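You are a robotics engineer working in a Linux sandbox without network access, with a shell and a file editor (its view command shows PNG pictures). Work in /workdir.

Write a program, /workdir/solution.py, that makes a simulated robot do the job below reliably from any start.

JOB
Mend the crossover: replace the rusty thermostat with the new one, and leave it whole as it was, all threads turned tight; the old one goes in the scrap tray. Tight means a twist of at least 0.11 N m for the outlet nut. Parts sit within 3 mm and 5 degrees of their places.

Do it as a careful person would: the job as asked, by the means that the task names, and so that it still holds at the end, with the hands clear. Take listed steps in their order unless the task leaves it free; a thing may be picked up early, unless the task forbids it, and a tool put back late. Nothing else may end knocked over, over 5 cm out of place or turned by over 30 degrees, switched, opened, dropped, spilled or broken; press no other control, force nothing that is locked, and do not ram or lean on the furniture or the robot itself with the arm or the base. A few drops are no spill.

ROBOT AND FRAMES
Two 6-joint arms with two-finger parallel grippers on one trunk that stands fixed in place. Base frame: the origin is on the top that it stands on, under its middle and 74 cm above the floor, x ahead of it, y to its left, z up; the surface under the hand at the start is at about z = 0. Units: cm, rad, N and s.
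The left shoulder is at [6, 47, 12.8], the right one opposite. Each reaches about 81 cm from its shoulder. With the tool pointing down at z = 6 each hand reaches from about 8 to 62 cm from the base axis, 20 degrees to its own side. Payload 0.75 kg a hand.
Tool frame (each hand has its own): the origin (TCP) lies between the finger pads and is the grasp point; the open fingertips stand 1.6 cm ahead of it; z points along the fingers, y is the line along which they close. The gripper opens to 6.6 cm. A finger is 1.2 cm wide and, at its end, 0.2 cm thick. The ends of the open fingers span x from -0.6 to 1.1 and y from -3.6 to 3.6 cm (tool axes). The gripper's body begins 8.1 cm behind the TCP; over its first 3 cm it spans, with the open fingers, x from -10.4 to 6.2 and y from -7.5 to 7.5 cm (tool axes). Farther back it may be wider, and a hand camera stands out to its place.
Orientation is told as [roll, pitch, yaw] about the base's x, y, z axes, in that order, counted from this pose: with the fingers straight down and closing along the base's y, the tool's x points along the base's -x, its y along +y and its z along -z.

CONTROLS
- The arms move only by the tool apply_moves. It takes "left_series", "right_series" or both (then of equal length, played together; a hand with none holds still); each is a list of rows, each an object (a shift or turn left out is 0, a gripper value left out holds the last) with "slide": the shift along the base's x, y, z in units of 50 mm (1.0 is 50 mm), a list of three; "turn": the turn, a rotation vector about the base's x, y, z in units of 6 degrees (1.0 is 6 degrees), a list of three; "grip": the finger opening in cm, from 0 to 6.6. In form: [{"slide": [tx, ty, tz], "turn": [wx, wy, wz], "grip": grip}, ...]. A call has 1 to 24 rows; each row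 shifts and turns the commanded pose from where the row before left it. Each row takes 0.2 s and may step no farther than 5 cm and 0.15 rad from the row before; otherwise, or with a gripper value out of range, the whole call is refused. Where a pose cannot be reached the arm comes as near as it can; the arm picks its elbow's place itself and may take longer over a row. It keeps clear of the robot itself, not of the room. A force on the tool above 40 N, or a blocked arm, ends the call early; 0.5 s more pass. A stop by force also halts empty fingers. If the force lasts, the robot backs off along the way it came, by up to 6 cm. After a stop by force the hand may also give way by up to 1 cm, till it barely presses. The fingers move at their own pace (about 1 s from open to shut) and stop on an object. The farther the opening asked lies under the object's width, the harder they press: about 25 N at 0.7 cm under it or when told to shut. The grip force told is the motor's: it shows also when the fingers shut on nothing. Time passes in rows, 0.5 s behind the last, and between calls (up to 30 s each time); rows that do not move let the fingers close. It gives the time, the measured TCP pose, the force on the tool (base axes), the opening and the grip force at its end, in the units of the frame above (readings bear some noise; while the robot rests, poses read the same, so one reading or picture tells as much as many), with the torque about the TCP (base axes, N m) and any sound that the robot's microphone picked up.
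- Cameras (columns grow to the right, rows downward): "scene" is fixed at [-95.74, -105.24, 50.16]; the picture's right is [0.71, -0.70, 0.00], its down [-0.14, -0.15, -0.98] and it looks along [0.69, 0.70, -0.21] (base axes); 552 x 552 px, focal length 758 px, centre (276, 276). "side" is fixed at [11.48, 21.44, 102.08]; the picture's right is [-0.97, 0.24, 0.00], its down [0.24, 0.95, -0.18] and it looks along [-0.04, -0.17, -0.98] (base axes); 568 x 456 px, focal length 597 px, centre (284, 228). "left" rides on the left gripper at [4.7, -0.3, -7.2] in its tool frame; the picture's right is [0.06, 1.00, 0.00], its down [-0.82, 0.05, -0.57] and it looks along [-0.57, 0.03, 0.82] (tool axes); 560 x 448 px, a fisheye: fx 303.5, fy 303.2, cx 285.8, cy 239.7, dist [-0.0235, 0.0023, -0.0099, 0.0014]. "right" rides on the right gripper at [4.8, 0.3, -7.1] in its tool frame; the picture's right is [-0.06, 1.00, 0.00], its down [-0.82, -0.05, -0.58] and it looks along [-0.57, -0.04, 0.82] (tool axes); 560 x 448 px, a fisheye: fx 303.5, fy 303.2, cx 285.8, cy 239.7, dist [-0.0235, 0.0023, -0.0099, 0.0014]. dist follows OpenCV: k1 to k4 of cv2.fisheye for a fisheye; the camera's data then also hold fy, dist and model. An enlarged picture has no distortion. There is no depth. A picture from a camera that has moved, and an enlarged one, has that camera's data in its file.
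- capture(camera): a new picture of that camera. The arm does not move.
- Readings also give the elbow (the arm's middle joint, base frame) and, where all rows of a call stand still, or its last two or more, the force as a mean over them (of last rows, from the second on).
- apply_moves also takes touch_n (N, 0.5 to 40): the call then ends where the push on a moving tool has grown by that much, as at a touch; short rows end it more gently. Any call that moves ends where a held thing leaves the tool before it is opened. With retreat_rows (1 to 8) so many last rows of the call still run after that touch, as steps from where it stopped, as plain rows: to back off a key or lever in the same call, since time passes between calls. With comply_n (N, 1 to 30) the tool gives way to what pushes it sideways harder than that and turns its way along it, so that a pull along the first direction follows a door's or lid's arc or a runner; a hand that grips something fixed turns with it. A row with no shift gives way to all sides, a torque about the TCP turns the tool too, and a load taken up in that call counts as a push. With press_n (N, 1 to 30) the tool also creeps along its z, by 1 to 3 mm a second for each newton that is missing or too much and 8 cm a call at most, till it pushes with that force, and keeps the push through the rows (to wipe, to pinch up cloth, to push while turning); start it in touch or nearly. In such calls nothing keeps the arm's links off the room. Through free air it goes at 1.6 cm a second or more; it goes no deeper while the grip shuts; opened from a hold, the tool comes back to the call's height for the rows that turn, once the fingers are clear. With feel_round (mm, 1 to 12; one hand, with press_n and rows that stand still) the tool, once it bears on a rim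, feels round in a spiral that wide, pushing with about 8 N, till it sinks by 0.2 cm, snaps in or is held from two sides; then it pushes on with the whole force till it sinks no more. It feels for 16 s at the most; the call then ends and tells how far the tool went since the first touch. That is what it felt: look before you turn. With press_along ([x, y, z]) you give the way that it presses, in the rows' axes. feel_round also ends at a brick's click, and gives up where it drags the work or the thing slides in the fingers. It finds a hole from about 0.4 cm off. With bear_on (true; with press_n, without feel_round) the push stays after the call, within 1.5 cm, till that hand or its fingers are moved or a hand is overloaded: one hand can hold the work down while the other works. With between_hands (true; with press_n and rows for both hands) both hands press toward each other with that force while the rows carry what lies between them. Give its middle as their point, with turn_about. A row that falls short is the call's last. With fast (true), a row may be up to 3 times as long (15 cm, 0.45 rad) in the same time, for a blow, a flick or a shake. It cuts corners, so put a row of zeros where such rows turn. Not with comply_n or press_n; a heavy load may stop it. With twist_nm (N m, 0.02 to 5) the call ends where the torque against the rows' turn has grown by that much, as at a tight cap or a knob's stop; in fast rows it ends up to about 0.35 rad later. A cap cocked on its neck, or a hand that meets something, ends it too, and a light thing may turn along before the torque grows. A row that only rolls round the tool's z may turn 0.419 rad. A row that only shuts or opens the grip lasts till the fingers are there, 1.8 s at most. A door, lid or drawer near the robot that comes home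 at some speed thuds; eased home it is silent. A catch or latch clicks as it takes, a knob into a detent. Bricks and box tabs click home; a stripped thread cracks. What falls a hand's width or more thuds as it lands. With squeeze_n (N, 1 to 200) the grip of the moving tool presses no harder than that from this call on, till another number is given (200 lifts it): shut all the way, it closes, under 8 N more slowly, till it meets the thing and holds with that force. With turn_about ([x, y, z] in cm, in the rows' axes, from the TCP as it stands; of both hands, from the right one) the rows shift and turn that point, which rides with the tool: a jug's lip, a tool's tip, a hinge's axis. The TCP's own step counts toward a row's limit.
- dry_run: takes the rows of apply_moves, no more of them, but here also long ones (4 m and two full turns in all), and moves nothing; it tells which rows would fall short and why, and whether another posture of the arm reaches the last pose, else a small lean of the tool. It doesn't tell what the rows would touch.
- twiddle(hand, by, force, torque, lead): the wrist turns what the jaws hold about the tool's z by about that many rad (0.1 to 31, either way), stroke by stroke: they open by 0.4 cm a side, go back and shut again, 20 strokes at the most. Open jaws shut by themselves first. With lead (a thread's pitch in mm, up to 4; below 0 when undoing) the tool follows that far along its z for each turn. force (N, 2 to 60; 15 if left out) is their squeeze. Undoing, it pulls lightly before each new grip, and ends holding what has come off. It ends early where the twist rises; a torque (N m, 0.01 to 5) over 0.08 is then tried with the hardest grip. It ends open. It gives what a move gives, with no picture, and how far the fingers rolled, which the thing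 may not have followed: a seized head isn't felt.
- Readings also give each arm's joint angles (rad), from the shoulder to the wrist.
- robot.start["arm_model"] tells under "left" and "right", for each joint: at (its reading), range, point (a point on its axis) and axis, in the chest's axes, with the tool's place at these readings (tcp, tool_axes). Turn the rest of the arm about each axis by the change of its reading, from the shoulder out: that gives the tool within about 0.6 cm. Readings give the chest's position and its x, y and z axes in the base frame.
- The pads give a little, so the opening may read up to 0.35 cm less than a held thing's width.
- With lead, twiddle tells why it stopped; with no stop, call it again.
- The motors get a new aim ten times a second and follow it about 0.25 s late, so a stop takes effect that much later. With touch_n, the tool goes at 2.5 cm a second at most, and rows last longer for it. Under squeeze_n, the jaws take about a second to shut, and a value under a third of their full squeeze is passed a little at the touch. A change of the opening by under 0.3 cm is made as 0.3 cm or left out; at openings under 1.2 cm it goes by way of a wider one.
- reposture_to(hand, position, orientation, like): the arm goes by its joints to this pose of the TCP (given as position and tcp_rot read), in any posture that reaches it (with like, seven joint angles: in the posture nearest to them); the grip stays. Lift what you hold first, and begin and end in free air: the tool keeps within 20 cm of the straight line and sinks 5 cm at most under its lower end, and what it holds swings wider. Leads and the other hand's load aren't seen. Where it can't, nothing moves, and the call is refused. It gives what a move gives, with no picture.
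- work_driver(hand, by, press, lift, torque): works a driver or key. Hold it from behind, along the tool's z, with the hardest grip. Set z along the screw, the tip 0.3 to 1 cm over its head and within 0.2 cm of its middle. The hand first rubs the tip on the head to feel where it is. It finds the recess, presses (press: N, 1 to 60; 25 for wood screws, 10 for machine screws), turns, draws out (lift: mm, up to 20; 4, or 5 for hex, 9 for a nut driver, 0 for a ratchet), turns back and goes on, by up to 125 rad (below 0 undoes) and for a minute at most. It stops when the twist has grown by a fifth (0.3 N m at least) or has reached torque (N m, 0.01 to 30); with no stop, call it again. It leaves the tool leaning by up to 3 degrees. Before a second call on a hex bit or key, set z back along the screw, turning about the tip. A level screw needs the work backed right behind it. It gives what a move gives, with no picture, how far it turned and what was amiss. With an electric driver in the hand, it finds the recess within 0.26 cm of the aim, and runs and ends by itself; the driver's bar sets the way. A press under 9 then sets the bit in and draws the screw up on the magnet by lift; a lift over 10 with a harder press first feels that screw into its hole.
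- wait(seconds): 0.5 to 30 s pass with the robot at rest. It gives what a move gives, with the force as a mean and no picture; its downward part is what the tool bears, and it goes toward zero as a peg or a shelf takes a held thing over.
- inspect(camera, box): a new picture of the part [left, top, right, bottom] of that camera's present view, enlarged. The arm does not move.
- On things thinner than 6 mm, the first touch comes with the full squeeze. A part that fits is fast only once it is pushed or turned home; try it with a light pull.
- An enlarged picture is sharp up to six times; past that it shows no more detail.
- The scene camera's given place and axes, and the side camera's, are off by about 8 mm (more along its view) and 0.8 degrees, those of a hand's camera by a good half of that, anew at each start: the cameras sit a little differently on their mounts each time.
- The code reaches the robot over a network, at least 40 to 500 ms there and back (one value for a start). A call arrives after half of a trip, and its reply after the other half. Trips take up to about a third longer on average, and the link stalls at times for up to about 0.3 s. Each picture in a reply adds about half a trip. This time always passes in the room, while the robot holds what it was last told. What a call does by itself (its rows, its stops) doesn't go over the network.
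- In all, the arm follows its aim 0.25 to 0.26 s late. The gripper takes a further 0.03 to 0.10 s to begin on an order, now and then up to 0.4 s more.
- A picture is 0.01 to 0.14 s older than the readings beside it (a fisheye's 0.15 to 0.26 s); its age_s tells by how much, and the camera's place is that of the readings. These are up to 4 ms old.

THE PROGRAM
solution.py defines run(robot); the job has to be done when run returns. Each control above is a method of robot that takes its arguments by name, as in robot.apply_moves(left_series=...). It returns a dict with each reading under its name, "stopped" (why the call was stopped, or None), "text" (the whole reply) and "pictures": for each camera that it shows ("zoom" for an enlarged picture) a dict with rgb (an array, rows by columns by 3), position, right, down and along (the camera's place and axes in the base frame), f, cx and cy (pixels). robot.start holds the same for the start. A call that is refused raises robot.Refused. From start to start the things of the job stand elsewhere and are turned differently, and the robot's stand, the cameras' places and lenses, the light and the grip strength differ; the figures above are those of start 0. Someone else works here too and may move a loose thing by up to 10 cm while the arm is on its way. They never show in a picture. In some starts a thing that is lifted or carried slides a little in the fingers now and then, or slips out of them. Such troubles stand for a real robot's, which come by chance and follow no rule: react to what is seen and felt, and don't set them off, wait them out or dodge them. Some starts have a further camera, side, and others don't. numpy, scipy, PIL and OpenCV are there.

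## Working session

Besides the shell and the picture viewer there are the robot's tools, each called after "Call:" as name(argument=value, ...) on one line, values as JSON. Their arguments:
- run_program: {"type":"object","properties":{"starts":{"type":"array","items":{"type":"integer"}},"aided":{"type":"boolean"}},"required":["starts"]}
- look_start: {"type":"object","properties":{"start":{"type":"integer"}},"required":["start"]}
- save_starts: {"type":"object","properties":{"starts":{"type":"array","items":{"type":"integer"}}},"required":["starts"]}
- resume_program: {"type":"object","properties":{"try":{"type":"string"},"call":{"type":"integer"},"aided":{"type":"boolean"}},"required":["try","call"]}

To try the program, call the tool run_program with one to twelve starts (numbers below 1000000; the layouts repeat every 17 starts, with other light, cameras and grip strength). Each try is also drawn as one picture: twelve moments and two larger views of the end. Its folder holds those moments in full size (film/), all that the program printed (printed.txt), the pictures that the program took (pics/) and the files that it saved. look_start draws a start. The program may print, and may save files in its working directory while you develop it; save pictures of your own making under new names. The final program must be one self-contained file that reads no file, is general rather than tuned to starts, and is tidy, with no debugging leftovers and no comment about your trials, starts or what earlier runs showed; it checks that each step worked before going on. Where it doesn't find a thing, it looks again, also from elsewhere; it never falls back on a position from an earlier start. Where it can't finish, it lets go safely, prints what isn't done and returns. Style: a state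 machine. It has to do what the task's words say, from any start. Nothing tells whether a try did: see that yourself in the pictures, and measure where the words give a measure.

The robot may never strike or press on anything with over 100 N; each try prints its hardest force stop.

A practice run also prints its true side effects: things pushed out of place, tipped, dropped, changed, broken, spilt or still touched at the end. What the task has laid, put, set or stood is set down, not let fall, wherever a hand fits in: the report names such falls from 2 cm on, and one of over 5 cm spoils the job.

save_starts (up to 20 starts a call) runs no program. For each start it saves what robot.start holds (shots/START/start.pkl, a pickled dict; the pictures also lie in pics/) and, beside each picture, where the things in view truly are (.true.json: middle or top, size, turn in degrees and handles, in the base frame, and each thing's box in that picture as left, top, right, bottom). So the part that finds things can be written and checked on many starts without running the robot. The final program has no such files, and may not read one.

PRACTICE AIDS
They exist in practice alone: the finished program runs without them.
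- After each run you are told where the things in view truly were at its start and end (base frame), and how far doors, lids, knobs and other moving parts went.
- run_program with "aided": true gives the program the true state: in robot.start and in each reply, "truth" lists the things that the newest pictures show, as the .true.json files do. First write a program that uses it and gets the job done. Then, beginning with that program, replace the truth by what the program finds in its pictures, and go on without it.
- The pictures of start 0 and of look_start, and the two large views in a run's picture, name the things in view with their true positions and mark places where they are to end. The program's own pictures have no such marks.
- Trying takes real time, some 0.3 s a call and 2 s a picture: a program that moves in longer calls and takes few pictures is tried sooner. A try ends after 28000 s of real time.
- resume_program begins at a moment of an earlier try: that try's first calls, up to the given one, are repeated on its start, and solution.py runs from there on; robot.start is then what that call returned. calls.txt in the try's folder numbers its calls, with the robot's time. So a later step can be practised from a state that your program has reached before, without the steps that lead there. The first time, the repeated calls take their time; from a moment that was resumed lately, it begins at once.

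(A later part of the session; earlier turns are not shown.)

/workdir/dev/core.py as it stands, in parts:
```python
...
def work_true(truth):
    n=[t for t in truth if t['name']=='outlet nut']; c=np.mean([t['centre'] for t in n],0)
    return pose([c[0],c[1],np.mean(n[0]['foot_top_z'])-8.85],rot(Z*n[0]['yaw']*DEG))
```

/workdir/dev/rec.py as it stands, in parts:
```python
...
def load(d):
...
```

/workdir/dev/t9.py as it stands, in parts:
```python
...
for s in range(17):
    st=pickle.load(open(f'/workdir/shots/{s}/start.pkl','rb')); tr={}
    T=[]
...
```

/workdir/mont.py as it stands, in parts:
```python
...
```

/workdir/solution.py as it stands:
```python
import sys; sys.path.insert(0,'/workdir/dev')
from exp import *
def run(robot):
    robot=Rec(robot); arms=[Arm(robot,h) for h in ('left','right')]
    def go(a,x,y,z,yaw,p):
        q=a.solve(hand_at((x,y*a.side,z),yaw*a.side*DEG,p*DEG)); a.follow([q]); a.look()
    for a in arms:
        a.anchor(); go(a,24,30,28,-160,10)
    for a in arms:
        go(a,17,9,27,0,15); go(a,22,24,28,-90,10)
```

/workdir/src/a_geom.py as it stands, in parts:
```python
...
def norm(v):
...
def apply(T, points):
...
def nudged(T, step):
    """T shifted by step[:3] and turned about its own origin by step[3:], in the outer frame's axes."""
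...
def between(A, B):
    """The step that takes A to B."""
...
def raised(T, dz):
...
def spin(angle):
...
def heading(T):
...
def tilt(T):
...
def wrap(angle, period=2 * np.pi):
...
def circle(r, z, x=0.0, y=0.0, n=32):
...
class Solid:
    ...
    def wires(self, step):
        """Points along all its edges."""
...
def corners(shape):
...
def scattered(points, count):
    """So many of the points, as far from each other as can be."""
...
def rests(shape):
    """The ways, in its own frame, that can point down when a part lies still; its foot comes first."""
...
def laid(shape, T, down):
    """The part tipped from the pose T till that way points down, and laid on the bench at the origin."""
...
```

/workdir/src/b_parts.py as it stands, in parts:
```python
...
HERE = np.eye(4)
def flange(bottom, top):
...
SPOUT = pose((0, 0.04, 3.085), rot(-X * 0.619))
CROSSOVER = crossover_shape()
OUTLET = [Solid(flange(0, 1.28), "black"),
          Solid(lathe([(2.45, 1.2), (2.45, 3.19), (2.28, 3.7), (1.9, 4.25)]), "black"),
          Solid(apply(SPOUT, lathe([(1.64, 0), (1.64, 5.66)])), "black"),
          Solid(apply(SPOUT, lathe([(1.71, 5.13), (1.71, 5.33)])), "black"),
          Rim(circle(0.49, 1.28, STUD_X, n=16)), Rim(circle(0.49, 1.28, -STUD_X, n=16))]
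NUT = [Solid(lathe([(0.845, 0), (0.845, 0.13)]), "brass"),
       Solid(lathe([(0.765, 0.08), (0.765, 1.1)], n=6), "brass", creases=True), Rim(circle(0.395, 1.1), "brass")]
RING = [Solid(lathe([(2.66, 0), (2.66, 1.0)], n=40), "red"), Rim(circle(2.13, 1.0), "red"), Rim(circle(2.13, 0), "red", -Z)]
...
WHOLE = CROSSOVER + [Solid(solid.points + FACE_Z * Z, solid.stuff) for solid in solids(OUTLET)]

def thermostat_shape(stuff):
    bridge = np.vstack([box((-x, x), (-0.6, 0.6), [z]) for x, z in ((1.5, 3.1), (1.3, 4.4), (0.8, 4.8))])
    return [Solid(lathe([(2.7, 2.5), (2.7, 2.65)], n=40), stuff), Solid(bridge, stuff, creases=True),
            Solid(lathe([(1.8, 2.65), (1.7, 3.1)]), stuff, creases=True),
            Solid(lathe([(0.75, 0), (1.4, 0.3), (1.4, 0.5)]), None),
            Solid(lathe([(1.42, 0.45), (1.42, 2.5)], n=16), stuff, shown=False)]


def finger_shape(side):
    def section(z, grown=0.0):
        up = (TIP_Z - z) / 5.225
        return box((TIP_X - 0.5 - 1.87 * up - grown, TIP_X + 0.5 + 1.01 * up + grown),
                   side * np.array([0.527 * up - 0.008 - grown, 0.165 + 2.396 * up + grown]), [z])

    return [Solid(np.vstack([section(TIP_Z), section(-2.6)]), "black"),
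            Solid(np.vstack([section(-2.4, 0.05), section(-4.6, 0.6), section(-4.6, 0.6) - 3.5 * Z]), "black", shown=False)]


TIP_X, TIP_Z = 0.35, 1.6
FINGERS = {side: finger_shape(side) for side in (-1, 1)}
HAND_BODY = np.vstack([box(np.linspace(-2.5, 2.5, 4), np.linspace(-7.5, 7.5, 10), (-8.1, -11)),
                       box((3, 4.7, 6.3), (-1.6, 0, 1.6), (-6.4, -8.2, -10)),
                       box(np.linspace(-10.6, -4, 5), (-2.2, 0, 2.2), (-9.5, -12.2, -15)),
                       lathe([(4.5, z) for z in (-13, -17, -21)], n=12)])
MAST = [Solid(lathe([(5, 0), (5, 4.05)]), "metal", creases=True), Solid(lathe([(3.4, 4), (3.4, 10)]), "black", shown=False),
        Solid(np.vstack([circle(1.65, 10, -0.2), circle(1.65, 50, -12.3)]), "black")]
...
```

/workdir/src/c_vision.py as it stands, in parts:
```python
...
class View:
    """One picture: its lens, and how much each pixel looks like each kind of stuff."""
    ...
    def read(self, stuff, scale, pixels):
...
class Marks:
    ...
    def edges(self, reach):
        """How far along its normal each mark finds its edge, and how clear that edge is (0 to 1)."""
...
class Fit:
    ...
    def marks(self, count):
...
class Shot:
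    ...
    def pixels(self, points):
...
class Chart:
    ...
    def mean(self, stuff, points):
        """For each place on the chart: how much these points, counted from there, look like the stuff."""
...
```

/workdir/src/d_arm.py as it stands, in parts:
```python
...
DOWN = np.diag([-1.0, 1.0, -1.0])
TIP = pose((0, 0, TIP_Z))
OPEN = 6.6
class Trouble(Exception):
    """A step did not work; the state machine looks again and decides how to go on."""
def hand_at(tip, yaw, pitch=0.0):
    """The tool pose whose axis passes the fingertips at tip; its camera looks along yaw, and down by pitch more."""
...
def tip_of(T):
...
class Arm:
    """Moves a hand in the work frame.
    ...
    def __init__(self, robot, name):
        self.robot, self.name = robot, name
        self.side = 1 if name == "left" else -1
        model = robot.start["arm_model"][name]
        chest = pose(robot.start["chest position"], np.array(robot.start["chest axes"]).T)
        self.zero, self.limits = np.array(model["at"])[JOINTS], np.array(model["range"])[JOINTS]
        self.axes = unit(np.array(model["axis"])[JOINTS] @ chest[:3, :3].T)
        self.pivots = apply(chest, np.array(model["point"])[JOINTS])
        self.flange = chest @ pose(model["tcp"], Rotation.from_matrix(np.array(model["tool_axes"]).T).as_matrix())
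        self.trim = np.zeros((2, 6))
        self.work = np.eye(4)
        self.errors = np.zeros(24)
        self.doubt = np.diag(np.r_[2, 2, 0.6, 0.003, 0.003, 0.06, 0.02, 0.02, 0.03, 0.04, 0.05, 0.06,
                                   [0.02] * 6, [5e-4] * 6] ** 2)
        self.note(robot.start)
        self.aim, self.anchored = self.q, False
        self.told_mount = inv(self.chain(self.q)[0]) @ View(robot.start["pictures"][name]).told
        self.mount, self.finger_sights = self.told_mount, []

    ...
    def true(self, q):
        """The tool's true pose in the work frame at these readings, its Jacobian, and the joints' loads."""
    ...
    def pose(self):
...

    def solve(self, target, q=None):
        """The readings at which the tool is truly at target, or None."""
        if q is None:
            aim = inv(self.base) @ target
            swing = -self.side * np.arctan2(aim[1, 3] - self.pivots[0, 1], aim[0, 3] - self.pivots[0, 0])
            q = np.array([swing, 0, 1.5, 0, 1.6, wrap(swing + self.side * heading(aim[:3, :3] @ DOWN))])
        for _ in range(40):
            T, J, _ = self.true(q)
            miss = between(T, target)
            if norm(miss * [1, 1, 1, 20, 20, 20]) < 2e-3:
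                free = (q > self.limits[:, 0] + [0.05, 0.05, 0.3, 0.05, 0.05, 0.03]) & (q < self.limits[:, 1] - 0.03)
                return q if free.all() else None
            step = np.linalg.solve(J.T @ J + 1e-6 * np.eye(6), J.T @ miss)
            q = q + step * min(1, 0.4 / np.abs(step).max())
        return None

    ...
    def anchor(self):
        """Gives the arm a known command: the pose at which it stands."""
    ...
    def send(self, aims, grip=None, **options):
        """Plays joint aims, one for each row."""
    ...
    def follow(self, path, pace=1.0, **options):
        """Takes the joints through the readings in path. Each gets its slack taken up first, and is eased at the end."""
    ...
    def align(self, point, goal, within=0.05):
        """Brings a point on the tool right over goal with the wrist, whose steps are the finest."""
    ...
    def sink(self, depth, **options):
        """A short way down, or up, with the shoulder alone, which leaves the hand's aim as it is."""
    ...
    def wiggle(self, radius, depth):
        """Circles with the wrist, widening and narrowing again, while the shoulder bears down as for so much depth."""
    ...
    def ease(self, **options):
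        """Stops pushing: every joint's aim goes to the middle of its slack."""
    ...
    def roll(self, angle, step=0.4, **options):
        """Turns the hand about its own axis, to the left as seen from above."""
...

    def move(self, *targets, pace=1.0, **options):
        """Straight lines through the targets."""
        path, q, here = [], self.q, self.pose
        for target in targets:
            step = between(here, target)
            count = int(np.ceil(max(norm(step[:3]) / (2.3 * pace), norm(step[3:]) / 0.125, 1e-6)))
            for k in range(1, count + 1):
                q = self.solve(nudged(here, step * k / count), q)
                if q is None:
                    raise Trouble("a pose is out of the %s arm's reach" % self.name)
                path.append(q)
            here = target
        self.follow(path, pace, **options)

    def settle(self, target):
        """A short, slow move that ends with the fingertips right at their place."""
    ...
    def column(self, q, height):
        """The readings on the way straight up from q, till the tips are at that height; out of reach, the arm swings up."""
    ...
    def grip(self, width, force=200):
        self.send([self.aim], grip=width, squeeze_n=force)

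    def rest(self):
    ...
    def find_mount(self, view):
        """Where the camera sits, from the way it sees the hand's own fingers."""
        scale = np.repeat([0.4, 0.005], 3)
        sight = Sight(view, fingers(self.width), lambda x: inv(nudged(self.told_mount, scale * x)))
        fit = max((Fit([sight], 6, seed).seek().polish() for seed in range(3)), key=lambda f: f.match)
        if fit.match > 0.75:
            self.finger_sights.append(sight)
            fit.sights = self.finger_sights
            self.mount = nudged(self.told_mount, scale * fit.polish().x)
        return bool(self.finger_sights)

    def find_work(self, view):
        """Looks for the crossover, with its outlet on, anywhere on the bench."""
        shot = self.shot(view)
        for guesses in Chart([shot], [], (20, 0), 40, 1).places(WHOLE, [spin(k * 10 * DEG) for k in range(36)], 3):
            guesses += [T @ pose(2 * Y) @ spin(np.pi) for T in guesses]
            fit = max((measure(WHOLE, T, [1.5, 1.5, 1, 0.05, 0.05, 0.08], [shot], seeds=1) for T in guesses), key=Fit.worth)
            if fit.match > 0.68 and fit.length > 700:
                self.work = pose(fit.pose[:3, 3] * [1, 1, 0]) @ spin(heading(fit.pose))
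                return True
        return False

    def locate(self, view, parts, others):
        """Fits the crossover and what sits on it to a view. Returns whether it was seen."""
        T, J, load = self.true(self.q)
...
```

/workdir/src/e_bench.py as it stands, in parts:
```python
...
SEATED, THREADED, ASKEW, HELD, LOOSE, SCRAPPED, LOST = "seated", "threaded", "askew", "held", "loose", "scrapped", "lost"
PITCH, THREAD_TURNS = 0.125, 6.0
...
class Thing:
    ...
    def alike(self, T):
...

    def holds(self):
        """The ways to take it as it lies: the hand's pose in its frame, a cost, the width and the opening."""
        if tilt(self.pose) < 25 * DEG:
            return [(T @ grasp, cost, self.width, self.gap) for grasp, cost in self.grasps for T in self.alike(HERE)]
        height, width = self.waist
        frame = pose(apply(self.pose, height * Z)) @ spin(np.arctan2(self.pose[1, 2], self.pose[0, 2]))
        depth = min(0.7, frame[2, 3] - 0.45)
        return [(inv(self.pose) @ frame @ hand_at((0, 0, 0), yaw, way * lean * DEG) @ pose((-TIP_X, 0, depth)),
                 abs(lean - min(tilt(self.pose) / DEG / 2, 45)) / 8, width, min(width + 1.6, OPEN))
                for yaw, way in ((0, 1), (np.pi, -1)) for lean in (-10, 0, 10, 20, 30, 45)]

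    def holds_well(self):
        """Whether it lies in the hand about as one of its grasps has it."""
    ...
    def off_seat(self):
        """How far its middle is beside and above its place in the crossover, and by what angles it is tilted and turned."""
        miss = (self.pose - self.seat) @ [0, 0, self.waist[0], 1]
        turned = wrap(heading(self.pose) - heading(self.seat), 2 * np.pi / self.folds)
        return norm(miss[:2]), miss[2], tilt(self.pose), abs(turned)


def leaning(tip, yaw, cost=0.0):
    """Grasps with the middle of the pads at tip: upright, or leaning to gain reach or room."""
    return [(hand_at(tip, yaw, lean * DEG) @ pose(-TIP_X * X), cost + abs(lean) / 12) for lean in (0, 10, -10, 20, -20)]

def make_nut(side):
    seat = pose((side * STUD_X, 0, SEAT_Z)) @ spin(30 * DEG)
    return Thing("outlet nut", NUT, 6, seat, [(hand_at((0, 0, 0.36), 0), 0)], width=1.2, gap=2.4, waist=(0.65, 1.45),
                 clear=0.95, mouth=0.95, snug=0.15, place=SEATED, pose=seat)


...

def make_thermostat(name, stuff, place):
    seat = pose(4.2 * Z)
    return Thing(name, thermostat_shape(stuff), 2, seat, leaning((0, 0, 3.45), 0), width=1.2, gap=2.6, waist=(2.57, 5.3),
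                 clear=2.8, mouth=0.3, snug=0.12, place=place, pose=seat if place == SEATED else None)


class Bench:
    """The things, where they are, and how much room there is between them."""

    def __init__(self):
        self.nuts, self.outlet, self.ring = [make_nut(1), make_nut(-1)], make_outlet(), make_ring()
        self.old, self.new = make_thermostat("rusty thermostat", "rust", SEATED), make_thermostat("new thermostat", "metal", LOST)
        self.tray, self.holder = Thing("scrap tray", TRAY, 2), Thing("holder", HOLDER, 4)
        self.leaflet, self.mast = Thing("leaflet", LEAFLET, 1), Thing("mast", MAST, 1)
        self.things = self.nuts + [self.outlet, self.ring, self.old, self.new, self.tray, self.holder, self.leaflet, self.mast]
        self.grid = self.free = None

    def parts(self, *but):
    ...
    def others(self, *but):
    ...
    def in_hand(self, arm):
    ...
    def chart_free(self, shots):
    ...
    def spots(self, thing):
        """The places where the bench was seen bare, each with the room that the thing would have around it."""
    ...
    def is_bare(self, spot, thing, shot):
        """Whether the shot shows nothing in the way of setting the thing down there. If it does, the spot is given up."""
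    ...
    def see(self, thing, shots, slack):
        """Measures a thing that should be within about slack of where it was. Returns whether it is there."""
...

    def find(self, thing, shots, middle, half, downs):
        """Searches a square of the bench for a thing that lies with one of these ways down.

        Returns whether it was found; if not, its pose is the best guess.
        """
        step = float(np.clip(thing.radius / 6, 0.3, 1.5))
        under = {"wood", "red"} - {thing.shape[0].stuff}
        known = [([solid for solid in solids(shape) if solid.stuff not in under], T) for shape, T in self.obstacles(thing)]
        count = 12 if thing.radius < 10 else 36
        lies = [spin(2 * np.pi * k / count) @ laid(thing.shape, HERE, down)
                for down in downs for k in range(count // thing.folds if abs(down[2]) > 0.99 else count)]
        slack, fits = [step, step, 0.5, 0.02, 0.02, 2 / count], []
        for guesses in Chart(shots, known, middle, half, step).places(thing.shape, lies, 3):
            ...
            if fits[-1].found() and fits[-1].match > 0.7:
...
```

```bash
cd /workdir && cat > src/f_plan.py <<'E'


# ---------------------------------------------------------------- choosing grasps, spots and ways

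HOVER, CRUISE_Z = 4.5, 11.5
NEVER = 1e6
FINGER_POINTS = {side: np.vstack([scattered(solid.wires(0.5), 22) for solid in FINGERS[side]]) for side in (-1, 1)}


def hand_points(width):
    return np.vstack([FINGER_POINTS[side] + side * width / 2 * Y for side in (-1, 1)] + [HAND_BODY])


class Planner:
    def __init__(self, bench, arms):
        self.bench, self.arms = bench, arms

    def crowding(self, T, width, *but):
        """0 where the hand has all the room that it likes, 1 where it touches something."""
        local = hand_points(width)
        points = apply(T, local)
        liked = np.interp(-local[:, 2], [-TIP_Z, 4, 7], [0.3, 1.5, 3.5])
        return float(np.clip(1 - np.minimum(self.bench.room(points, *but), points[:, 2]) / liked, 0, None).max())

    def strain(self, arm, T, width, *but):
        """What it costs the arm to work at T."""
        q = arm.solve(T)
        if q is None or arm.solve(raised(T, HOVER + 0.5), q) is None:
            return NEVER
        crowding = self.crowding(T, width, *but)
        if crowding > 0.9:
            return NEVER
        stretched, straight, wound = max(1.2 - q[2], 0), max(0.5 - abs(q[4]), 0), max(np.abs(q[[3, 5]]).max() - 2.6, 0)
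        return 12 * crowding ** 2 + 4 * stretched ** 2 + 5 * straight + 4 * wound

    def grasp(self, thing, goals=(), *but):
        """The best arm and hold for taking the thing, such that it can then be put at one of the goals."""
        choices = []
        for arm in self.arms:
            for grasp, cost, width, gap in thing.holds():
                cost += self.strain(arm, thing.pose @ grasp, gap, thing, *but)
                if goals and cost < NEVER:
                    cost += min([50] + [self.strain(arm, goal @ grasp, gap, thing, *but) for goal in goals])
                choices.append((cost, arm, grasp, width, gap))
        return self.best(choices, "no hand can get at the " + thing.name)

    def goal(self, thing, goals, *but):
        """The goal at which the held thing is put most easily, or None."""
        costs = [self.strain(thing.arm, goal @ inv(thing.held), thing.gap, thing, *but) for goal in goals]
        return goals[int(np.argmin(costs))] if min(costs) < NEVER else None

    def parking(self, thing):
        """A pose on bare bench for the held thing: upright, if the hand can set it so."""
        arm, choices = thing.arm, []
        now = arm.pose @ thing.held
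        points, room = self.bench.spots(thing)
        reach = np.linalg.norm((points - apply(arm.base, arm.pivots[0]))[:, :2], axis=1)
        awkward = ((reach - 38) / 14) ** 2 + 0.06 * np.linalg.norm(points, axis=1) + 0.1 * np.maximum(7 - room, 0) ** 2
        awkward[room < 1.3] = NEVER
        downs = [down for down in rests(thing.shape) if (thing.held[:3, :3] @ down)[2] > np.cos(55 * DEG)]
        for _ in range(6):
            k = awkward.argmin()
            for down in downs:
                for turn in np.arange(-135, 181, 45) * DEG:
                    goal = pose(points[k]) @ spin(turn) @ laid(thing.shape, now, down)
                    cost = self.strain(arm, goal @ inv(thing.held), arm.width + 1.5, thing)
                    choices.append((awkward[k] + cost + 0.2 * abs(turn) + 15 * tilt(goal), goal))
            awkward[np.linalg.norm(points - points[k], axis=1) < 5] = NEVER
        return self.best(choices, "there is no room to set the %s down" % thing.name)[0]

    def strokes(self, nut, arms):
        """The arm for turning a nut, and the yaws between which the jaws can swing, both square to its flats."""
        choices = []
        for arm in arms:
            for first in heading(nut.pose if nut.mounted else nut.seat) + np.arange(6) * 60 * DEG:
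                T = hand_at(nut.seat[:3, 3] + 0.5 * Z, first)
                q = arm.solve(T)
                cost, worst = self.strain(arm, T, nut.gap, nut), 0
                for span in range(20, 241, 20):
                    if cost >= NEVER or max(abs(q[5]), abs(q[5] + arm.side * span * DEG)) > 2.9:
                        break
                    worst = max(worst, self.crowding(hand_at(tip_of(T), first + span * DEG), nut.gap, nut))
                    if span % 60 == 0 and worst < 0.9:
                        choices.append((4 * max(1.6 - q[2], 0) + 12 * worst ** 2 + 480 / span, arm, first, span * DEG))
        return self.best(choices, "no hand has room to turn the nut")

    def route(self, arm, target):
        """Readings that lead up, across and down to target, with the most room on the way."""
        end = arm.solve(target)
        if end is None:
            raise Trouble("a pose is out of the %s arm's reach" % arm.name)
        thing = self.bench.in_hand(arm)
        local = hand_points(arm.width)
        if thing:
            local = np.vstack([local, apply(thing.held, scattered(corners(thing.shape), 40))])
        hanging = max(local[:, 2].max() - TIP_Z, 0)
        choices = []
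        for height in CRUISE_Z + hanging + np.array([0, 3, 7, 16]):
            up, down = arm.column(arm.q, height), arm.column(end, height)
            count = int(np.ceil(np.abs((down[-1] - up[-1]) / [0.06, 0.06, 0.08, 0.2, 0.2, 0.25]).max())) + 1
            for bulge in (0, 0.2):
                across = np.linspace(up[-1], down[-1], count)
                across[:, 0] -= bulge * np.sin(np.linspace(0, np.pi, count))
                path = up[1:] + list(across[1:-1]) + down[::-1]
                room = self.bench.room(np.vstack([apply(arm.true(q)[0], local) for q in path]), thing, most=3.0)
                room = room.reshape(len(path), -1).min(1)
                hit = room[len(up) - 1:len(path) - len(down) + 1].min() < 0.3
                choices.append((NEVER * hit + ((3 - room) ** 2).sum() + 0.1 * height + 8 * bulge, path))
        return self.best(choices, "there is no free way for the %s arm" % arm.name)[0]

    @staticmethod
    def best(choices, otherwise):
        cost, *choice = min(choices, key=lambda choice: choice[0], default=[NEVER])
        if cost >= NEVER:
            raise Trouble(otherwise)
        return choice
E
cat > src/g_job.py <<'E'


# ---------------------------------------------------------------- the job

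# Poses of the left hand in the base frame, mirrored for the right: the tips' x, y and z, then yaw and pitch in degrees.
HOME = (25, 36, 26, -120, 0)
LOOKOUTS = [(17, 9, 27, 0, 15), (22, 24, 28, -90, 10), (26, 24, 28, -140, 10)]
MORE_LOOKOUTS = [(28, 14, 29, -30, 20), (12, 24, 28, -60, 10), (34, 36, 28, 0, 20)]
LOOKOUT_SLACK, NUT_SQUEEZE = 0.8, 33
TRIES = 7


class Job:
    """A state machine: what is known of the bench decides the next state, so a step that fails is simply met again."""

    def __init__(self, robot):
        self.robot = robot
        self.arms = [Arm(robot, "left"), Arm(robot, "right")]
        self.bench = Bench()
        self.plan = Planner(self.bench, self.arms)
        self.surveyed, self.checked, self.away = False, False, set()
        self.tries = Counter()

    def run(self):
        while True:
            state, thing = self.next_state()
            if state is None:
                return self.finish("Done: the new thermostat is in, both nuts are tight, the old one is in the scrap tray.")
            self.tries[state, thing] += 1
            if self.tries[state, thing] > TRIES:
                return self.finish("Not done: " + "; ".join(self.left_to_do()) + ".")
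            try:
                self.enter(state, thing)
            except (Trouble, self.robot.Refused) as trouble:
                print("%s: %s" % (state.__name__, trouble))

    def enter(self, state, thing):
        self.recover()
        state(thing)

    def next_state(self):
        bench = self.bench
        if not self.surveyed:
            return self.survey, None
        stack = [bench.old, bench.new, bench.ring, bench.outlet]
        for thing in stack + bench.nuts + [bench.tray]:
            if thing.place == LOST:
                return self.search, thing
        due = next((thing for thing in stack + bench.nuts if not self.is_done(thing)), None)
        if due is None:
            return None if self.checked else self.check, None
        self.checked = False
        over = [thing for thing in stack[stack.index(due) + 1:] + bench.nuts if thing.mounted] if due in stack else []
        for thing in bench.things:
            if thing.place == HELD:
                if thing is not due or over or not thing.holds_well() or self.plan.goal(thing, self.goals(thing), bench.tray) is None:
                    return self.park, thing
                return self.scrap if thing is bench.old else self.fit, thing
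        thing = over[-1] if over else due
        if thing in bench.nuts and thing.mounted:
            return self.screw if thing is due and thing.place == THREADED else self.unscrew, thing
        return self.take, thing

    def is_done(self, thing):
        return thing.place == (SCRAPPED if thing is self.bench.old else SEATED)

    def goals(self, thing):
        if thing is self.bench.old:
            return [pose(self.bench.tray.pose[:3, 3] * [1, 1, 0] + 0.4 * Z) @ spin(k * 45 * DEG) for k in range(8)]
        return thing.alike(thing.seat)

    def left_to_do(self):
        bench = self.bench
        notes = ["the rusty thermostat is not in the scrap tray"] * (not self.is_done(bench.old))
        notes += ["the %s is not in its place" % thing.name for thing in (bench.new, bench.ring, bench.outlet) if not self.is_done(thing)]
        notes += ["an outlet nut is not tight" for nut in bench.nuts if not self.is_done(nut)]
        return notes or ["the mended crossover could not be checked"]

    # ---- states

    def survey(self, _):
        """Finds the crossover, learns from it how the arms truly stand, and finds what else is on the bench."""
        bench, shots = self.bench, []
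        for arm in self.arms:
            self.go_home(arm)
        for arm in self.arms:
            self.away.add(arm)
            for lookout in LOOKOUTS + MORE_LOOKOUTS:
                if not arm.oriented:
                    arm.follow([arm.solve(arm.station(*lookout))])
                    arm.orient(arm.look(), bench.parts(bench.outlet))
            if not arm.oriented:
                raise Trouble("the crossover was not found")
            for lookout in LOOKOUTS:
                arm.follow([arm.solve(arm.station(*lookout))])
                shots.append(self.look(arm))
            self.go_home(arm)
        guess = nudged(self.arms[0].base, between(self.arms[0].base, self.arms[1].base) / 2)
        fit = measure(MAST, guess, [1, 1, 0.5, 0.001, 0.001, 0.02], shots, bench.others(bench.mast))
        bench.mast.pose, bench.mast.place = fit.pose if fit.match > 0.4 else guess, LOOSE
        for thing in (bench.leaflet, bench.tray, bench.holder, bench.new):
            bench.find(thing, shots, (0, 0), 48, [-Z])
        bench.chart_free(shots)
        self.surveyed = True

    def search(self, thing):
        """Looks for a thing from two sides where it was last, each time from higher up, and in between all over the bench."""
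        bench, attempt = self.bench, self.tries[self.search, thing]
        downs = rests(thing.shape) if thing.grasps else [-Z]
        if thing.pose is None or attempt % 3 == 0:
            shots = [self.look_from(arm, arm.station(*lookout)) for arm in self.arms for lookout in LOOKOUTS + MORE_LOOKOUTS]
            found = bench.find(thing, shots, (0, 0), 48, [-Z])
        else:
            spot = apply(thing.pose, thing.shape[0].middle) * [1, 1, 0]
            height = (9 if attempt % 3 == 1 else 17) + 0.8 * thing.radius
            shots = [self.look_from(arm, T) for arm, T in self.plan.viewpoints(spot, height)]
            found = bench.find_mounted(thing, shots) or bench.find(thing, shots, spot, height + 3, downs)
        if not found:
            raise Trouble("the %s was not found" % thing.name)
        self.tries[self.search, thing] = 0

    def take(self, thing):
        upright = tilt(thing.pose) < 25 * DEG
        onward = upright and (thing is self.bench.old or thing.place != SEATED)
        arm, grasp, width, gap = self.plan.grasp(thing, self.goals(thing) if onward else ())
        self.close_in(arm, thing, lambda: thing.squared() @ grasp, gap)
        arm.settle(thing.squared() @ grasp)
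        arm.grip(0)
        if abs(arm.width - width) > 0.3 + 0.05 * width:
            thing.place = LOST
            raise Trouble("the jaws did not close on the " + thing.name)
        self.lift(arm, thing)

    def park(self, thing):
        for _ in range(3):
            goal = self.plan.parking(thing)
            self.travel(thing.arm, raised(goal, HOVER) @ inv(thing.held))
            if self.bench.is_bare(goal[:3, 3], thing, self.watch(thing)):
                return self.set_down(thing, goal, LOOSE)
        raise Trouble("the spots for the %s were taken" % thing.name)

    def scrap(self, thing):
        tray = self.bench.tray
        goal = self.plan.goal(thing, self.goals(thing), tray)
        within = inv(tray.pose) @ goal
        for height, slack in ((CRUISE_Z, 1.2), (HOVER, 0.4)):
            self.travel(thing.arm, raised(goal, height) @ inv(thing.held))
            self.confirm(tray, [self.watch(thing)], slack)
            goal[:2, 3] = (tray.pose @ within)[:2, 3]
        self.set_down(thing, goal, SCRAPPED)

    def fit(self, thing):
        """Lowers the held thing into its place; a nut is also started on its thread."""
        arm, is_nut = thing.arm, thing in self.bench.nuts
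        if is_nut:
            _, first, span = self.plan.strokes(thing, [arm])
            goal = pose(thing.seat[:3, 3]) @ spin(heading(hand_at((0, 0, 0), first + span) @ thing.held))
        else:
            goal = self.plan.goal(thing, self.goals(thing))
        self.travel(arm, raised(goal, thing.clear + 1.5) @ inv(thing.held))
        self.watch(thing)
        if not thing.holds_well():
            raise Trouble("the %s has slid in the fingers" % thing.name)
        for _ in range(6):
            arm.move(raised(goal, thing.mouth + 0.7) @ inv(thing.held), pace=0.4)
            self.watch(thing)
            if self.offer(thing, goal):
                break
        else:
            raise Trouble("the %s does not go into its place" % thing.name)
        if is_nut:
            return self.start_thread(thing, span)
        if thing.mouth > 1:
            arm.move(raised(arm.pose, -thing.off_seat()[1] - 0.3), pace=0.2)
        self.let_go(thing, ASKEW)
        if thing.sits_well():
            thing.place = SEATED

    def unscrew(self, nut):
        arm, first, span = self.take_stand(nut, 0)
        nut.place = THREADED if nut.place == SEATED else nut.place
        while nut.turns < THREAD_TURNS + 3:
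            first = self.seize(arm, nut, first)
            self.turn(arm, nut, span)
            if nut.turns > THREAD_TURNS - 0.7 and self.comes_up(arm):
                return self.lift(arm, nut)
            arm.grip(nut.gap)
            arm.roll(-span)
        nut.turns = THREAD_TURNS - 1
        raise Trouble("the nut does not come off")

    def screw(self, nut):
        arm, first, span = self.take_stand(nut, 1)
        last = first + span
        while nut.turns > -3:
            last = self.seize(arm, nut, last)
            tight = self.tighten(arm, nut, span)
            arm.grip(nut.gap)
            if tight:
                arm.move(raised(arm.pose, 2), pace=0.5)
                self.confirm(nut, [self.look(arm)], 0.2)
                nut.place, nut.turns = (SEATED, 0.0) if nut.sits_well() else (ASKEW, max(nut.turns, 0.0))
                return
            arm.roll(span)
        nut.turns = 1.0
        raise Trouble("the nut does not get tight")

    def check(self, _):
        """Tries each nut once more, and looks at the outlet and at the scrap."""
        bench = self.bench
        for nut in bench.nuts:
            self.screw(nut)
        for thing in (bench.outlet, bench.old):
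            arm, T = self.plan.viewpoints(thing.pose[:3, 3] * [1, 1, 0], 18)[0]
            shot = self.look_from(arm, T)
            self.confirm(thing, [shot], 0.3 if thing.mounted else 1.0)
            if thing.mounted and not thing.sits_well():
                thing.place = ASKEW
        self.checked = True

    def finish(self, report):
        """Sets down what is still held, takes the hands clear and reports."""
        for arm in self.arms:
            for _ in range(3):
                try:
                    self.recover()
                    if self.bench.in_hand(arm):
                        self.park(self.bench.in_hand(arm))
                    self.go_home(arm)
                    break
                except (Trouble, self.robot.Refused) as trouble:
                    print("finish: %s" % trouble)
        print(report)

    def recover(self):
        """After any stop: each arm gets a known command, and a hand that holds nothing on purpose lets go."""
        for arm in self.arms:
            thing = self.bench.in_hand(arm)
            if not arm.anchored:
                arm.rest()
                arm.anchor()
            if thing and arm.width < arm.held_width - 0.3:
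                thing.pose, thing.place = arm.pose @ thing.held, LOST
            if arm.shut and not self.bench.in_hand(arm):
                arm.grip(min(arm.width + 1, OPEN))

    # ---- going and looking

    def go_home(self, arm):
        home = arm.station(*HOME)
        arm.follow(self.plan.route(arm, home) if self.surveyed else [arm.solve(home)])
        self.away.discard(arm)

    def travel(self, arm, target):
        """Only one arm works at a time: the other goes home first."""
        for other in self.away - {arm}:
            self.go_home(other)
        self.away.add(arm)
        step = between(arm.pose, target)
        if norm(step[:2]) < 1.5 and norm(step[3:]) < 0.2:
            arm.move(target)
        else:
            arm.follow(self.plan.route(arm, target))

    def look(self, arm):
        """A picture, by which the arm first corrects where it thinks it is."""
        view, outlet = arm.look(), self.bench.outlet
        if outlet.place == SEATED and outlet.pose is outlet.seat:
            arm.locate(view, [(CROSSOVER, HERE), (OUTLET, outlet.seat)], self.bench.parts(outlet))
        else:
            arm.locate(view, [(CROSSOVER, HERE)], self.bench.parts())
        return arm.shot(view)

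    def look_from(self, arm, T):
        if arm.width < OPEN - 0.5 and not self.bench.in_hand(arm):
            arm.follow(arm.column(arm.q, tip_of(arm.pose)[2] + 3))
            self.travel(arm, T)
            arm.grip(OPEN)
        else:
            self.travel(arm, T)
        return self.look(arm)

    def confirm(self, thing, shots, slack):
        if not self.bench.see(thing, shots, slack):
            thing.place = LOST
            raise Trouble("the %s is not where it was" % thing.name)

    def watch(self, thing):
        """Measures how the held thing lies in the hand, and with that where it is."""
        arm = thing.arm
        shot = self.look(arm)
        thing.pose = arm.pose @ thing.held
        if not (self.bench.see(thing, [shot], 0.2) or self.bench.see(thing, [shot], 0.7)):
            raise Trouble("the %s was not made out in the hand" % thing.name)
        thing.held = inv(arm.pose) @ thing.pose
        return shot

    # ---- handling

    def close_in(self, arm, thing, grasp, gap):
        """Comes down over the hand's pose grasp(), measuring the thing twice on the way."""
        self.travel(arm, raised(grasp(), HOVER))
        arm.grip(gap)
        shots = [self.look(arm)]
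        self.confirm(thing, shots, 0.2 if thing.place == SEATED else LOOKOUT_SLACK)
        top = apply(thing.pose, thing.shape[1].points)[:, 2].max()
        arm.move(raised(grasp(), max(top + 0.7 - tip_of(grasp())[2], 1.4)), pace=0.5)
        self.confirm(thing, [self.look(arm)], 0.2)

    def lift(self, arm, thing):
        rise = thing.clear + 1.2 if thing.mounted else 2.5
        thing.arm, thing.held, thing.place = arm, inv(arm.pose) @ thing.pose, HELD
        arm.held_width = arm.width
        arm.move(raised(arm.pose, rise), pace=0.3)
        self.watch(thing)

    def set_down(self, thing, goal, place):
        arm = thing.arm
        arm.move(raised(goal, 1.2) @ inv(thing.held), pace=0.5)
        arm.move(raised(goal, -0.1) @ inv(thing.held), pace=0.2)
        for _ in range(4):
            height = tip_of(arm.pose)[2]
            arm.sink(0.45)
            if height - tip_of(arm.pose)[2] < 0.22:
                break
        self.let_go(thing, place)

    def let_go(self, thing, place):
        """Opens the hand, draws it up and measures where the thing has stayed."""
        arm = thing.arm
        arm.ease()
        thing.pose, thing.place = arm.pose @ thing.held, place
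        arm.grip(min(arm.held_width + thing.gap - thing.width, OPEN))
        arm.move(raised(arm.pose, 3.2), pace=0.4)
        self.confirm(thing, [self.look(arm)], 0.3)

    def offer(self, thing, goal):
        """Centres the held thing just over its place and lets it down. Returns whether it went in."""
        arm = thing.arm
        turn = wrap(heading(goal) - heading(arm.pose @ thing.held))
        if abs(turn) * thing.radius > 0.06 and thing is not self.bench.ring:
            arm.twist(turn)
        lead = thing.shape[0].middle * Z
        arm.align(apply(thing.held, lead), apply(goal, lead))
        wanted = max(thing.mouth - 0.5, 0)
        arm.sink(apply(arm.pose @ thing.held, lead)[2] - apply(goal, lead)[2] - wanted + 0.2)
        if thing is self.bench.new:
            arm.wiggle(0.4, 0.35)
        self.watch(thing)
        aside, above, _, _ = thing.off_seat()
        return aside < thing.snug and above < wanted + 0.42

    # ---- nuts

    def take_stand(self, nut, end):
        """Brings the open jaws over the nut, at the first (0) or the last (1) yaw of their strokes."""
        arm, first, span = self.plan.strokes(nut, self.arms)
        self.close_in(arm, nut, lambda: self.on_flats(nut, first + end * span), nut.gap)
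        return arm, heading(self.on_flats(nut, first)[:3, :3] @ DOWN), span

    @staticmethod
    def on_flats(nut, yaw):
        height = 0.36 + PITCH * np.clip(nut.turns, 0, THREAD_TURNS)
        return hand_at(nut.seat[:3, 3] + height * Z, yaw + wrap(heading(nut.pose) - yaw, 60 * DEG))

    def seize(self, arm, nut, yaw):
        """Shuts the jaws on two flats of the nut; their width tells if they met its corners or its flange."""
        for _ in range(3):
            target = self.on_flats(nut, yaw)
            arm.settle(target)
            arm.grip(0, NUT_SQUEEZE)
            width = arm.width
            if abs(width - nut.width) < 0.12:
                return heading(target[:3, :3] @ DOWN)
            arm.grip(nut.gap)
            arm.move(raised(target, 1.6), pace=0.5)
            self.confirm(nut, [self.look(arm)], 0.3)
        raise Trouble("the jaws do not get the nut's flats")

    @staticmethod
    def turn(arm, nut, angle):
        arm.roll(angle)
        nut.turns += angle / (2 * np.pi)
        nut.pose = pose(nut.seat[:3, 3] + PITCH * np.clip(nut.turns, 0, THREAD_TURNS) * Z) @ spin(heading(nut.pose) + angle)

    @staticmethod
    def comes_up(arm):
        """A light pull on the gripped nut."""
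        height = tip_of(arm.pose)[2]
        arm.sink(-0.6)
        return tip_of(arm.pose)[2] - height > 0.33

    def start_thread(self, nut, span):
        arm = nut.arm
        for _ in range(int(np.ceil(230 * DEG / span))):
            nut.turns = THREAD_TURNS
            self.turn(arm, nut, -span)
            break
        if self.comes_up(arm):
            raise Trouble("the nut has not caught its thread")
        arm.ease()
        nut.place = THREADED
        arm.grip(nut.gap)

    def tighten(self, arm, nut, span):
        """One stroke home, in small steps once the nut is nearly down. Returns whether it got tight.

        A tight nut holds the wrist back against its spring, and begins to pry the jaws apart.
        """
        step = span if nut.turns - span / (2 * np.pi) > 0.6 else 10 * DEG
        width, stiff = arm.width, 0
        for _ in range(round(span / step)):
            self.turn(arm, nut, -step)
            lag = abs(arm.aim[5] - arm.q[5])
            if lag > 1.45 * DEG or arm.width - width > 0.07:
                return True
        return False


def run(robot):
    Job(robot).run()
E
python3 - <<'E'
s=open('/workdir/src/d_arm.py').read()
s=s.replace('''    def find_work(self, view):
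        """Looks for the crossover, with its outlet on, anywhere on the bench."""
        shot = self.shot(view)
''','''    def orient(self, view, others):
        """Looks for the crossover, with its outlet on, anywhere on the bench, and takes it as the work frame."""
        if not self.find_mount(view):
            return
        shot = self.shot(view)
''')
s=s.replace('''                self.work = pose(fit.pose[:3, 3] * [1, 1, 0]) @ spin(heading(fit.pose))
                return True
        return False
''','''                self.work = pose(fit.pose[:3, 3] * [1, 1, 0]) @ spin(heading(fit.pose))
                self.oriented = self.locate(view, [(WHOLE, HERE)], others)
                if self.oriented:
                    return
                self.work = HERE
''')
s=s.replace("        self.work = np.eye(4)\n","        self.work, self.oriented = HERE, False\n        self.shut, self.held_width = False, 0.0\n")
s=s.replace('''        self.send([self.aim], grip=width, squeeze_n=force)
''','''        if self.shut or abs(width - self.width) > 0.25:
            self.shut = width == 0
            self.send([self.aim], grip=width, squeeze_n=force)
''')
s=s.replace('''    def solve(self, target''','''    def station(self, x, y, z, yaw, pitch):
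        """A pose given for the left hand in the base frame."""
        return self.base @ hand_at((x, self.side * y, z), self.side * yaw * DEG, pitch * DEG)

    def solve(self, target''')
s=s.replace('''    def move(self, *targets''','''    def twist(self, angle):
        """A small, exact roll."""
        self.follow([self.q + np.eye(6)[5] * self.side * angle])

    def move(self, *targets''')
i=s.index("        if fit.match > 0.75:\n            self.finger_sights"); j=s.index("    def orient")
s=s[:i]+'''        self.mount = nudged(self.told_mount, scale * fit.x)
        return fit.match > 0.75

'''+s[j:]
s=s.replace("self.mount, self.finger_sights = self.told_mount, []","self.mount = self.told_mount")
open('/workdir/src/d_arm.py','w').write(s)

s=open('/workdir/src/e_bench.py').read()
s=s.replace('''    def holds(self):''','''    def squared(self):
        """Its pose without the small tilt that a measurement leaves."""
        if tilt(self.pose) > 4 * DEG:
            return self.pose
        waist = self.waist[0] * Z
        return pose(apply(self.pose, waist) - waist) @ spin(heading(self.pose))

    def holds(self):''')
s=s.replace('''tilt(self.pose), abs(turned)
''','''tilt(self.pose), abs(turned)

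    def sits_well(self):
        aside, above, tilted, turned = self.off_seat()
        return aside < self.snug + 0.05 and above < 0.25 and tilted * self.radius < 0.12 and (turned < 4 * DEG or self.shape in (NUT, RING))
''')
s=s.replace('''    def find(self, thing''','''    def find_mounted(self, thing, shots):
        """Looks whether a lost thing lies on or by its seat."""
        if thing.seat is None or norm((thing.pose - thing.seat)[:2, 3]) > 5:
            return False
        fit = measure(thing.shape, raised(thing.seat, thing.mouth / 2), [0.6, 0.6, 0.6, 0.1, 0.1, 0.3], shots, self.others(thing), 5)
        if fit.found():
            thing.pose, thing.place = fit.pose, ASKEW
            thing.turns = float(np.clip(thing.off_seat()[1] / PITCH, 0, THREAD_TURNS))
        return fit.found()

    def find(self, thing''')
open('/workdir/src/e_bench.py','w').write(s)
s=open('/workdir/src/f_plan.py').read()
s=s.replace("def grasp(self, thing, goals=(), *but):","def grasp(self, thing, goals):").replace("thing.pose @ grasp, gap, thing, *but)","thing.pose @ grasp, gap, thing)").replace("goal @ grasp, gap, thing, *but)","goal @ grasp, gap, thing, self.bench.tray)")
s=s.replace("def goal(self, thing, goals, *but):","def goal(self, thing, goals):").replace("thing.gap, thing, *but) for","thing.gap, thing, self.bench.tray) for")
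s=s.replace('''    def route(self''','''    def viewpoints(self, spot, height):
        """Two poses, from different sides, at which a hand's camera has a free view of a spot on the bench."""
        choices = []
        for arm in self.arms:
            for yaw in np.arange(8) * 45 * DEG:
                for extra in (0, 5, 10):
                    T = pose(spot) @ spin(yaw) @ hand_at((2, 0, height + extra), 0, 15 * DEG)
                    cost = self.strain(arm, raised(T, -3), OPEN) + 0.3 * extra + 20 * bool(self.bench.in_hand(arm))
                    choices.append((cost, arm, T))
        arm, T = self.best(choices, "no hand can look there")
        across = [choice for choice in choices if choice[1] is arm and 1.2 < norm(between(T, choice[2])[3:]) < 2.6 and choice[0] < NEVER]
        return [(arm, T)] + ([self.best(across, "")] if across else [])

    def route(self''')
open('/workdir/src/f_plan.py','w').write(s)
s=open('/workdir/src/g_job.py').read()
s=s.replace("self.goals(thing), bench.tray)","self.goals(thing))").replace("self.goals(thing), tray)","self.goals(thing))")
open('/workdir/src/g_job.py','w').write(s)
E
cat > build.py <<'E'
import glob,sys
s=open('src/header.txt').read()+''.join(open(f).read() for f in sorted(glob.glob('src/[a-z]_*.py')))
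if 'final' not in sys.argv:
    s="import os\nos.environ['OMP_NUM_THREADS']=os.environ['OPENBLAS_NUM_THREADS']='1'\n"+s+"\nRESUME=%r\n"%(sys.argv[1:] or None)+open('dev/hook.py').read()
open('solution.py','w').write(s)
E
cat > src/header.txt <<'E'
"""Replaces the rusty thermostat of a coolant crossover.

The nuts, the outlet and the seal ring come off and are set on bare bench, the rusty thermostat goes in the scrap
tray, and the new one, the ring, the outlet and the nuts go back on. Everything is found by fitting the parts'
shapes to pictures from the hands' cameras. Lengths are in cm.
"""
E
cat > dev/hook.py <<'E'
# ---- dev logging
import pickle,io,traceback
np.set_printoptions(precision=2,suppress=True,linewidth=200); cv2.setNumThreads(1)
class Rec:
    def __init__(s,robot,first=0):
        s.r=robot; s.start=robot.start; s.Refused=robot.Refused; s.n=first; s.out=open('dev.txt','w'); s.last=dict(robot.start); s.truth=robot.start.get('truth'); s.W=None
    def __getattr__(s,name):
        def f(**k):
            r=getattr(s.r,name)(**k); s.n+=name!='dry_run'; s.last.update(r)
            if r.get('truth'): s.truth=r['truth']
            if r['stopped']: say('!STOP',name,r['stopped'])
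            for line in r['text'].split('\n'):
                if name not in('capture','inspect') and not line.startswith(('t:','left_','right_','chest')) and not (r['stopped'] and r['stopped'][:20] in line): say('!TEXT',line)
            return r
        return f
def say(*a): print('[%d %.0f]'%(REC.n,REC.last.get('t',0)),*a,file=REC.out,flush=True)
def Pt(T): return 'none' if T is None else '%s y%.0f t%s'%(T[:3,3].round(2),heading(T)/DEG,(T[:2,2]*57.3).round(1) if tilt(T)<.5 else round(tilt(T)/DEG))
def tru(thing):
    if REC.W is None or not REC.truth: return ''
    c=[t for t in REC.truth if thing.name[:9] in t['name'] and 'centre' in t]
    if not c or thing.pose is None: return ''
    t=min(c,key=lambda t:norm(apply(inv(REC.W),t['centre'])-thing.pose[:3,3])); p=apply(inv(REC.W),t['centre'])
    return '| T (%.1f %.1f %.1f) y%.0f t%s'%(p[0],p[1],t['foot_top_z'][0]-REC.W[2,3],wrap(t['yaw']*DEG-heading(REC.W))/DEG,t.get('tilt'))
def wrapm(cls,name):
    def deco(g):
        f=getattr(cls,name)
        def h(*a,**k): return g(f,*a,**k)
        h.__name__=name; setattr(cls,name,h)
    return deco
LAST={}
_measure=measure
def measure(*a,**k):
    LAST['fit']=f=_measure(*a,**k); return f
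def draw(fit,name,k=2):
    ms=fit.marks(500*len(fit.sights))
    if not ms: return
    m=ms[-1]; im=cv2.resize(m.view.rgb[:,:,::-1].astype(np.uint8),None,fx=k,fy=k,interpolation=cv2.INTER_CUBIC); d,c=m.edges(2)
    for p,g in zip(m.pixels,(np.abs(d)<1.2)&(c>.3)): cv2.circle(im,tuple(np.round(((p+.5)*k-.5)*8).astype(int)),5,(0,255,0) if g else (255,0,255),-1,cv2.LINE_AA,3)
    c=((m.pixels.min(0)+m.pixels.max(0))/2*k).astype(int); r=int(max(np.ptp(m.pixels,axis=0).max()*k*.65,110))
    os.makedirs('o',exist_ok=True); cv2.imwrite('o/%04d_%s.jpg'%(REC.n,name),im[max(c[1]-r,0):c[1]+r,max(c[0]-r,0):c[0]+r])
@wrapm(View,'__init__')
def _(f,v,p): f(v,p); v.picture=p
View.__reduce__=lambda v:(View,(v.picture,))
class Pk(pickle.Pickler):
    def persistent_id(s,o):
        if isinstance(o,Rec): return 'REC'
        if isinstance(o,type) and globals().get(o.__name__) is o: return o.__name__
        if type(o) is list:
            for k in ('NUT','RING','OUTLET','TRAY','HOLDER','LEAFLET','MAST','CROSSOVER','RUSTY','SHINY'):
                if globals().get(k) is o: return k
            for k in (-1,1):
                if FINGERS[k] is o: return 'FINGERS[%d]'%k
class Un(pickle.Unpickler):
    def persistent_load(s,k): return eval(k)
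def dump(o,name):
    os.makedirs('s',exist_ok=True)
    with open('s/%04d_%s.pkl'%(REC.n,name),'wb') as f: Pk(f).dump(o)
@wrapm(Bench,'see')
def _(f,b,thing,shots,slack,*a):
    if SAVE: dump((b,thing,shots,slack),'see')
    ok=f(b,thing,shots,slack,*a); fit=LAST['fit']; draw(fit,thing.name[:3])
    say('   see' if ok else '!  UNSEEN',thing.name[:5],thing.place,Pt(fit.pose),'m%.2f l%.2f'%(fit.match,fit.likeness),('H%s'%(inv(thing.arm.pose@TIP)@fit.pose)[:3,3] if thing.place==HELD else ''),tru(thing)); return ok
@wrapm(Bench,'find')
def _(f,b,thing,shots,*a):
    if len(shots)!=6: dump((b,thing,shots,a),'find')
    t=time.process_time(); ok=f(b,thing,shots,*a); say('   find',thing.name[:5],ok,Pt(thing.pose),'%.0fs'%(time.process_time()-t),tru(thing)); return ok
@wrapm(Arm,'locate')
def _(f,a,*k):
    P=a.pose; ok=f(a,*k); d=between(P@TIP,a.pose@TIP); say('      loc',a.name[0],int(ok),'tip',tip_of(a.pose),'d',d[:3],(d[3:]/DEG).round(1)); return ok
@wrapm(Arm,'grip')
def _(f,a,*k):
    f(a,*k)
    if k[0]==0: say('     grip',a.name[0],a.width,a.squeeze,'tip',tip_of(a.pose))
@wrapm(Arm,'roll')
def _(f,a,*k):
    f(a,*k)
    if a.shut: say('      roll %.0f w %.2f lag %.2f tq %.2f'%(k[0]/DEG,a.width,abs(a.aim[5]-a.q[5])/DEG,a.torque[2]),tip_of(a.pose))
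@wrapm(Arm,'sink')
def _(f,a,d):
    p=tip_of(a.pose); f(a,d); say('      sink %.2f'%d,tip_of(a.pose)-p)
@wrapm(Arm,'align')
def _(f,a,p,g,*k):
    n=REC.n; f(a,p,g,*k); say('      align',REC.n-n,(apply(a.pose,p)-g))
@wrapm(Job,'next_state')
def _(f,job): dump((job,REC.W),'job'); return f(job)
@wrapm(Job,'enter')
def _(f,job,state,thing):
    say('#',state.__name__,thing.name if thing else '',job.tries[state,thing],'cpu %.0f'%time.process_time())
    try: f(job,state,thing)
    except Exception as e: say('!TROUBLE',repr(e)[:300],[x.name for x in traceback.extract_tb(e.__traceback__) if len(x.name)>1][1:]); raise
SAVE=True
def run(robot):
    global REC
    if RESUME:
        REC=Rec(robot,int(RESUME[1])); job,REC.W=Un(open('/workdir/runs/%s/s/%04d_job.pkl'%(RESUME[0],REC.n),'rb')).load(); job.tries=Counter()
        for t,u in zip(job.bench.things,Bench().things):
            for k,v in vars(u).items():
                if k not in ('place','pose','arm','held','turns','seat'): setattr(t,k,v)
    else:
        REC=Rec(robot); job=Job(REC)
        if REC.truth:
            n=[t for t in REC.truth if t['name']=='outlet nut']; c=np.mean([t['centre'] for t in n],0); REC.W=pose([c[0],c[1],np.mean(n[0]['foot_top_z'])-8.85],rot(Z*n[0]['yaw']*DEG))
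    if RESUME and len(RESUME)>2: exec(open(RESUME[2]).read(),dict(globals(),job=job))
    else: job.run()
    say('# END cpu %.0f'%time.process_time())
E
python3 - <<'E'
s=open('/workdir/src/b_parts.py').read()
s=s.replace('''def finger_shape(side):''','''RUSTY, SHINY = thermostat_shape("rust"), thermostat_shape("metal")


def finger_shape(side):''')
open('/workdir/src/b_parts.py','w').write(s)
s=open('/workdir/src/e_bench.py').read()
s=s.replace("def make_thermostat(name, stuff, place)","def make_thermostat(name, shape, place)").replace("thermostat_shape(stuff)","shape").replace('"rust", SEATED','RUSTY, SEATED').replace('"metal", LOST','SHINY, LOST')
open('/workdir/src/e_bench.py','w').write(s)
E
python3 build.py; cat > dev/t15.py <<'E'
from core import *
for s in map(int,sys.argv[1:]):
    import t14
    shots,W,TR,bases=t14.get(s); b=Bench(); b.mast.pose=inv(W); b.mast.place=LOOSE
    for th in (b.leaflet,b.tray,b.holder,b.new): b.find(th,shots,(0,0),48,[-Z])
    b.chart_free(shots)
    class R: start=pickle.load(open(f'/workdir/shots/{s}/start.pkl','rb'))
    arms=[Arm(R,h) for h in('left','right')]
    for a in arms: a.work=W; a.q=a.solve(a.station(*HOME))
    P=Planner(b,arms); t=time.time(); print('start',s)
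    for th in b.nuts+[b.outlet,b.ring]:
        if th in b.nuts:
            a,f,sp=P.strokes(th,arms); G=inv(th.pose)@hand_at(th.pose[:3,3]+.36*Z,f); o=[round(f/DEG),round(sp/DEG)]; gap=2.4
        else: a,G,w,gap=P.grasp(th,()); o=['lean %.0f'%(180-tilt(G)/DEG),'crowd %.2f'%P.crowding(th.pose@G,gap,th)]
        P.route(a,raised(th.pose@G,HOVER)); a.q=a.solve(raised(th.pose@G,3)); a.width=th.width; th.place,th.arm,th.held=HELD,a,inv(G)
        g=P.parking(th); r=P.route(a,raised(g@G,HOVER)); th.pose,th.place=g,LOOSE; a.q=r[-1]
        print('  ',th.name,a.name,o,'park',g[:2,3],round(heading(g)/DEG),'top %.0f'%max(tip_of(a.true(q)[0])[2] for q in r),a.q.round(1),'%.1f'%(time.time()-t))
E
cd dev && python3 t15.py 1 9 14
```

```text
start 1
   outlet nut right [90, 240] park [  8. -12.] -15 top 15 [1.7 0.1 2.  0.  1.  2.5] 0.7
   outlet nut left [210, 240] park [-35.  20.] 30 top 29 [0.5 0.1 2.  0.  1.  2.6] 1.5Traceback (most recent call last):
  File "/workdir/dev/t15.py", line 16, in <module>
    g=P.parking(th); r=P.route(a,raised(g@G,HOVER)); th.pose,th.place=g,LOOSE; a.q=r[-1]
                       ~~~~~~~^^^^^^^^^^^^^^^^^^^^^
  File "/workdir/src/f_plan.py", line 122, in route
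    return self.best(choices, "there is no free way for the %s arm" % arm.name)[0]
           ~~~~~~~~~^^^^^^^^^^^^^^^^^^^^^^^^^^^^^^^^^^^^^^^^^^^^^^^^^^^^^^^^^^^
  File "/workdir/src/f_plan.py", line 128, in best
    raise Trouble(otherwise)
core.Trouble: there is no free way for the right arm
```

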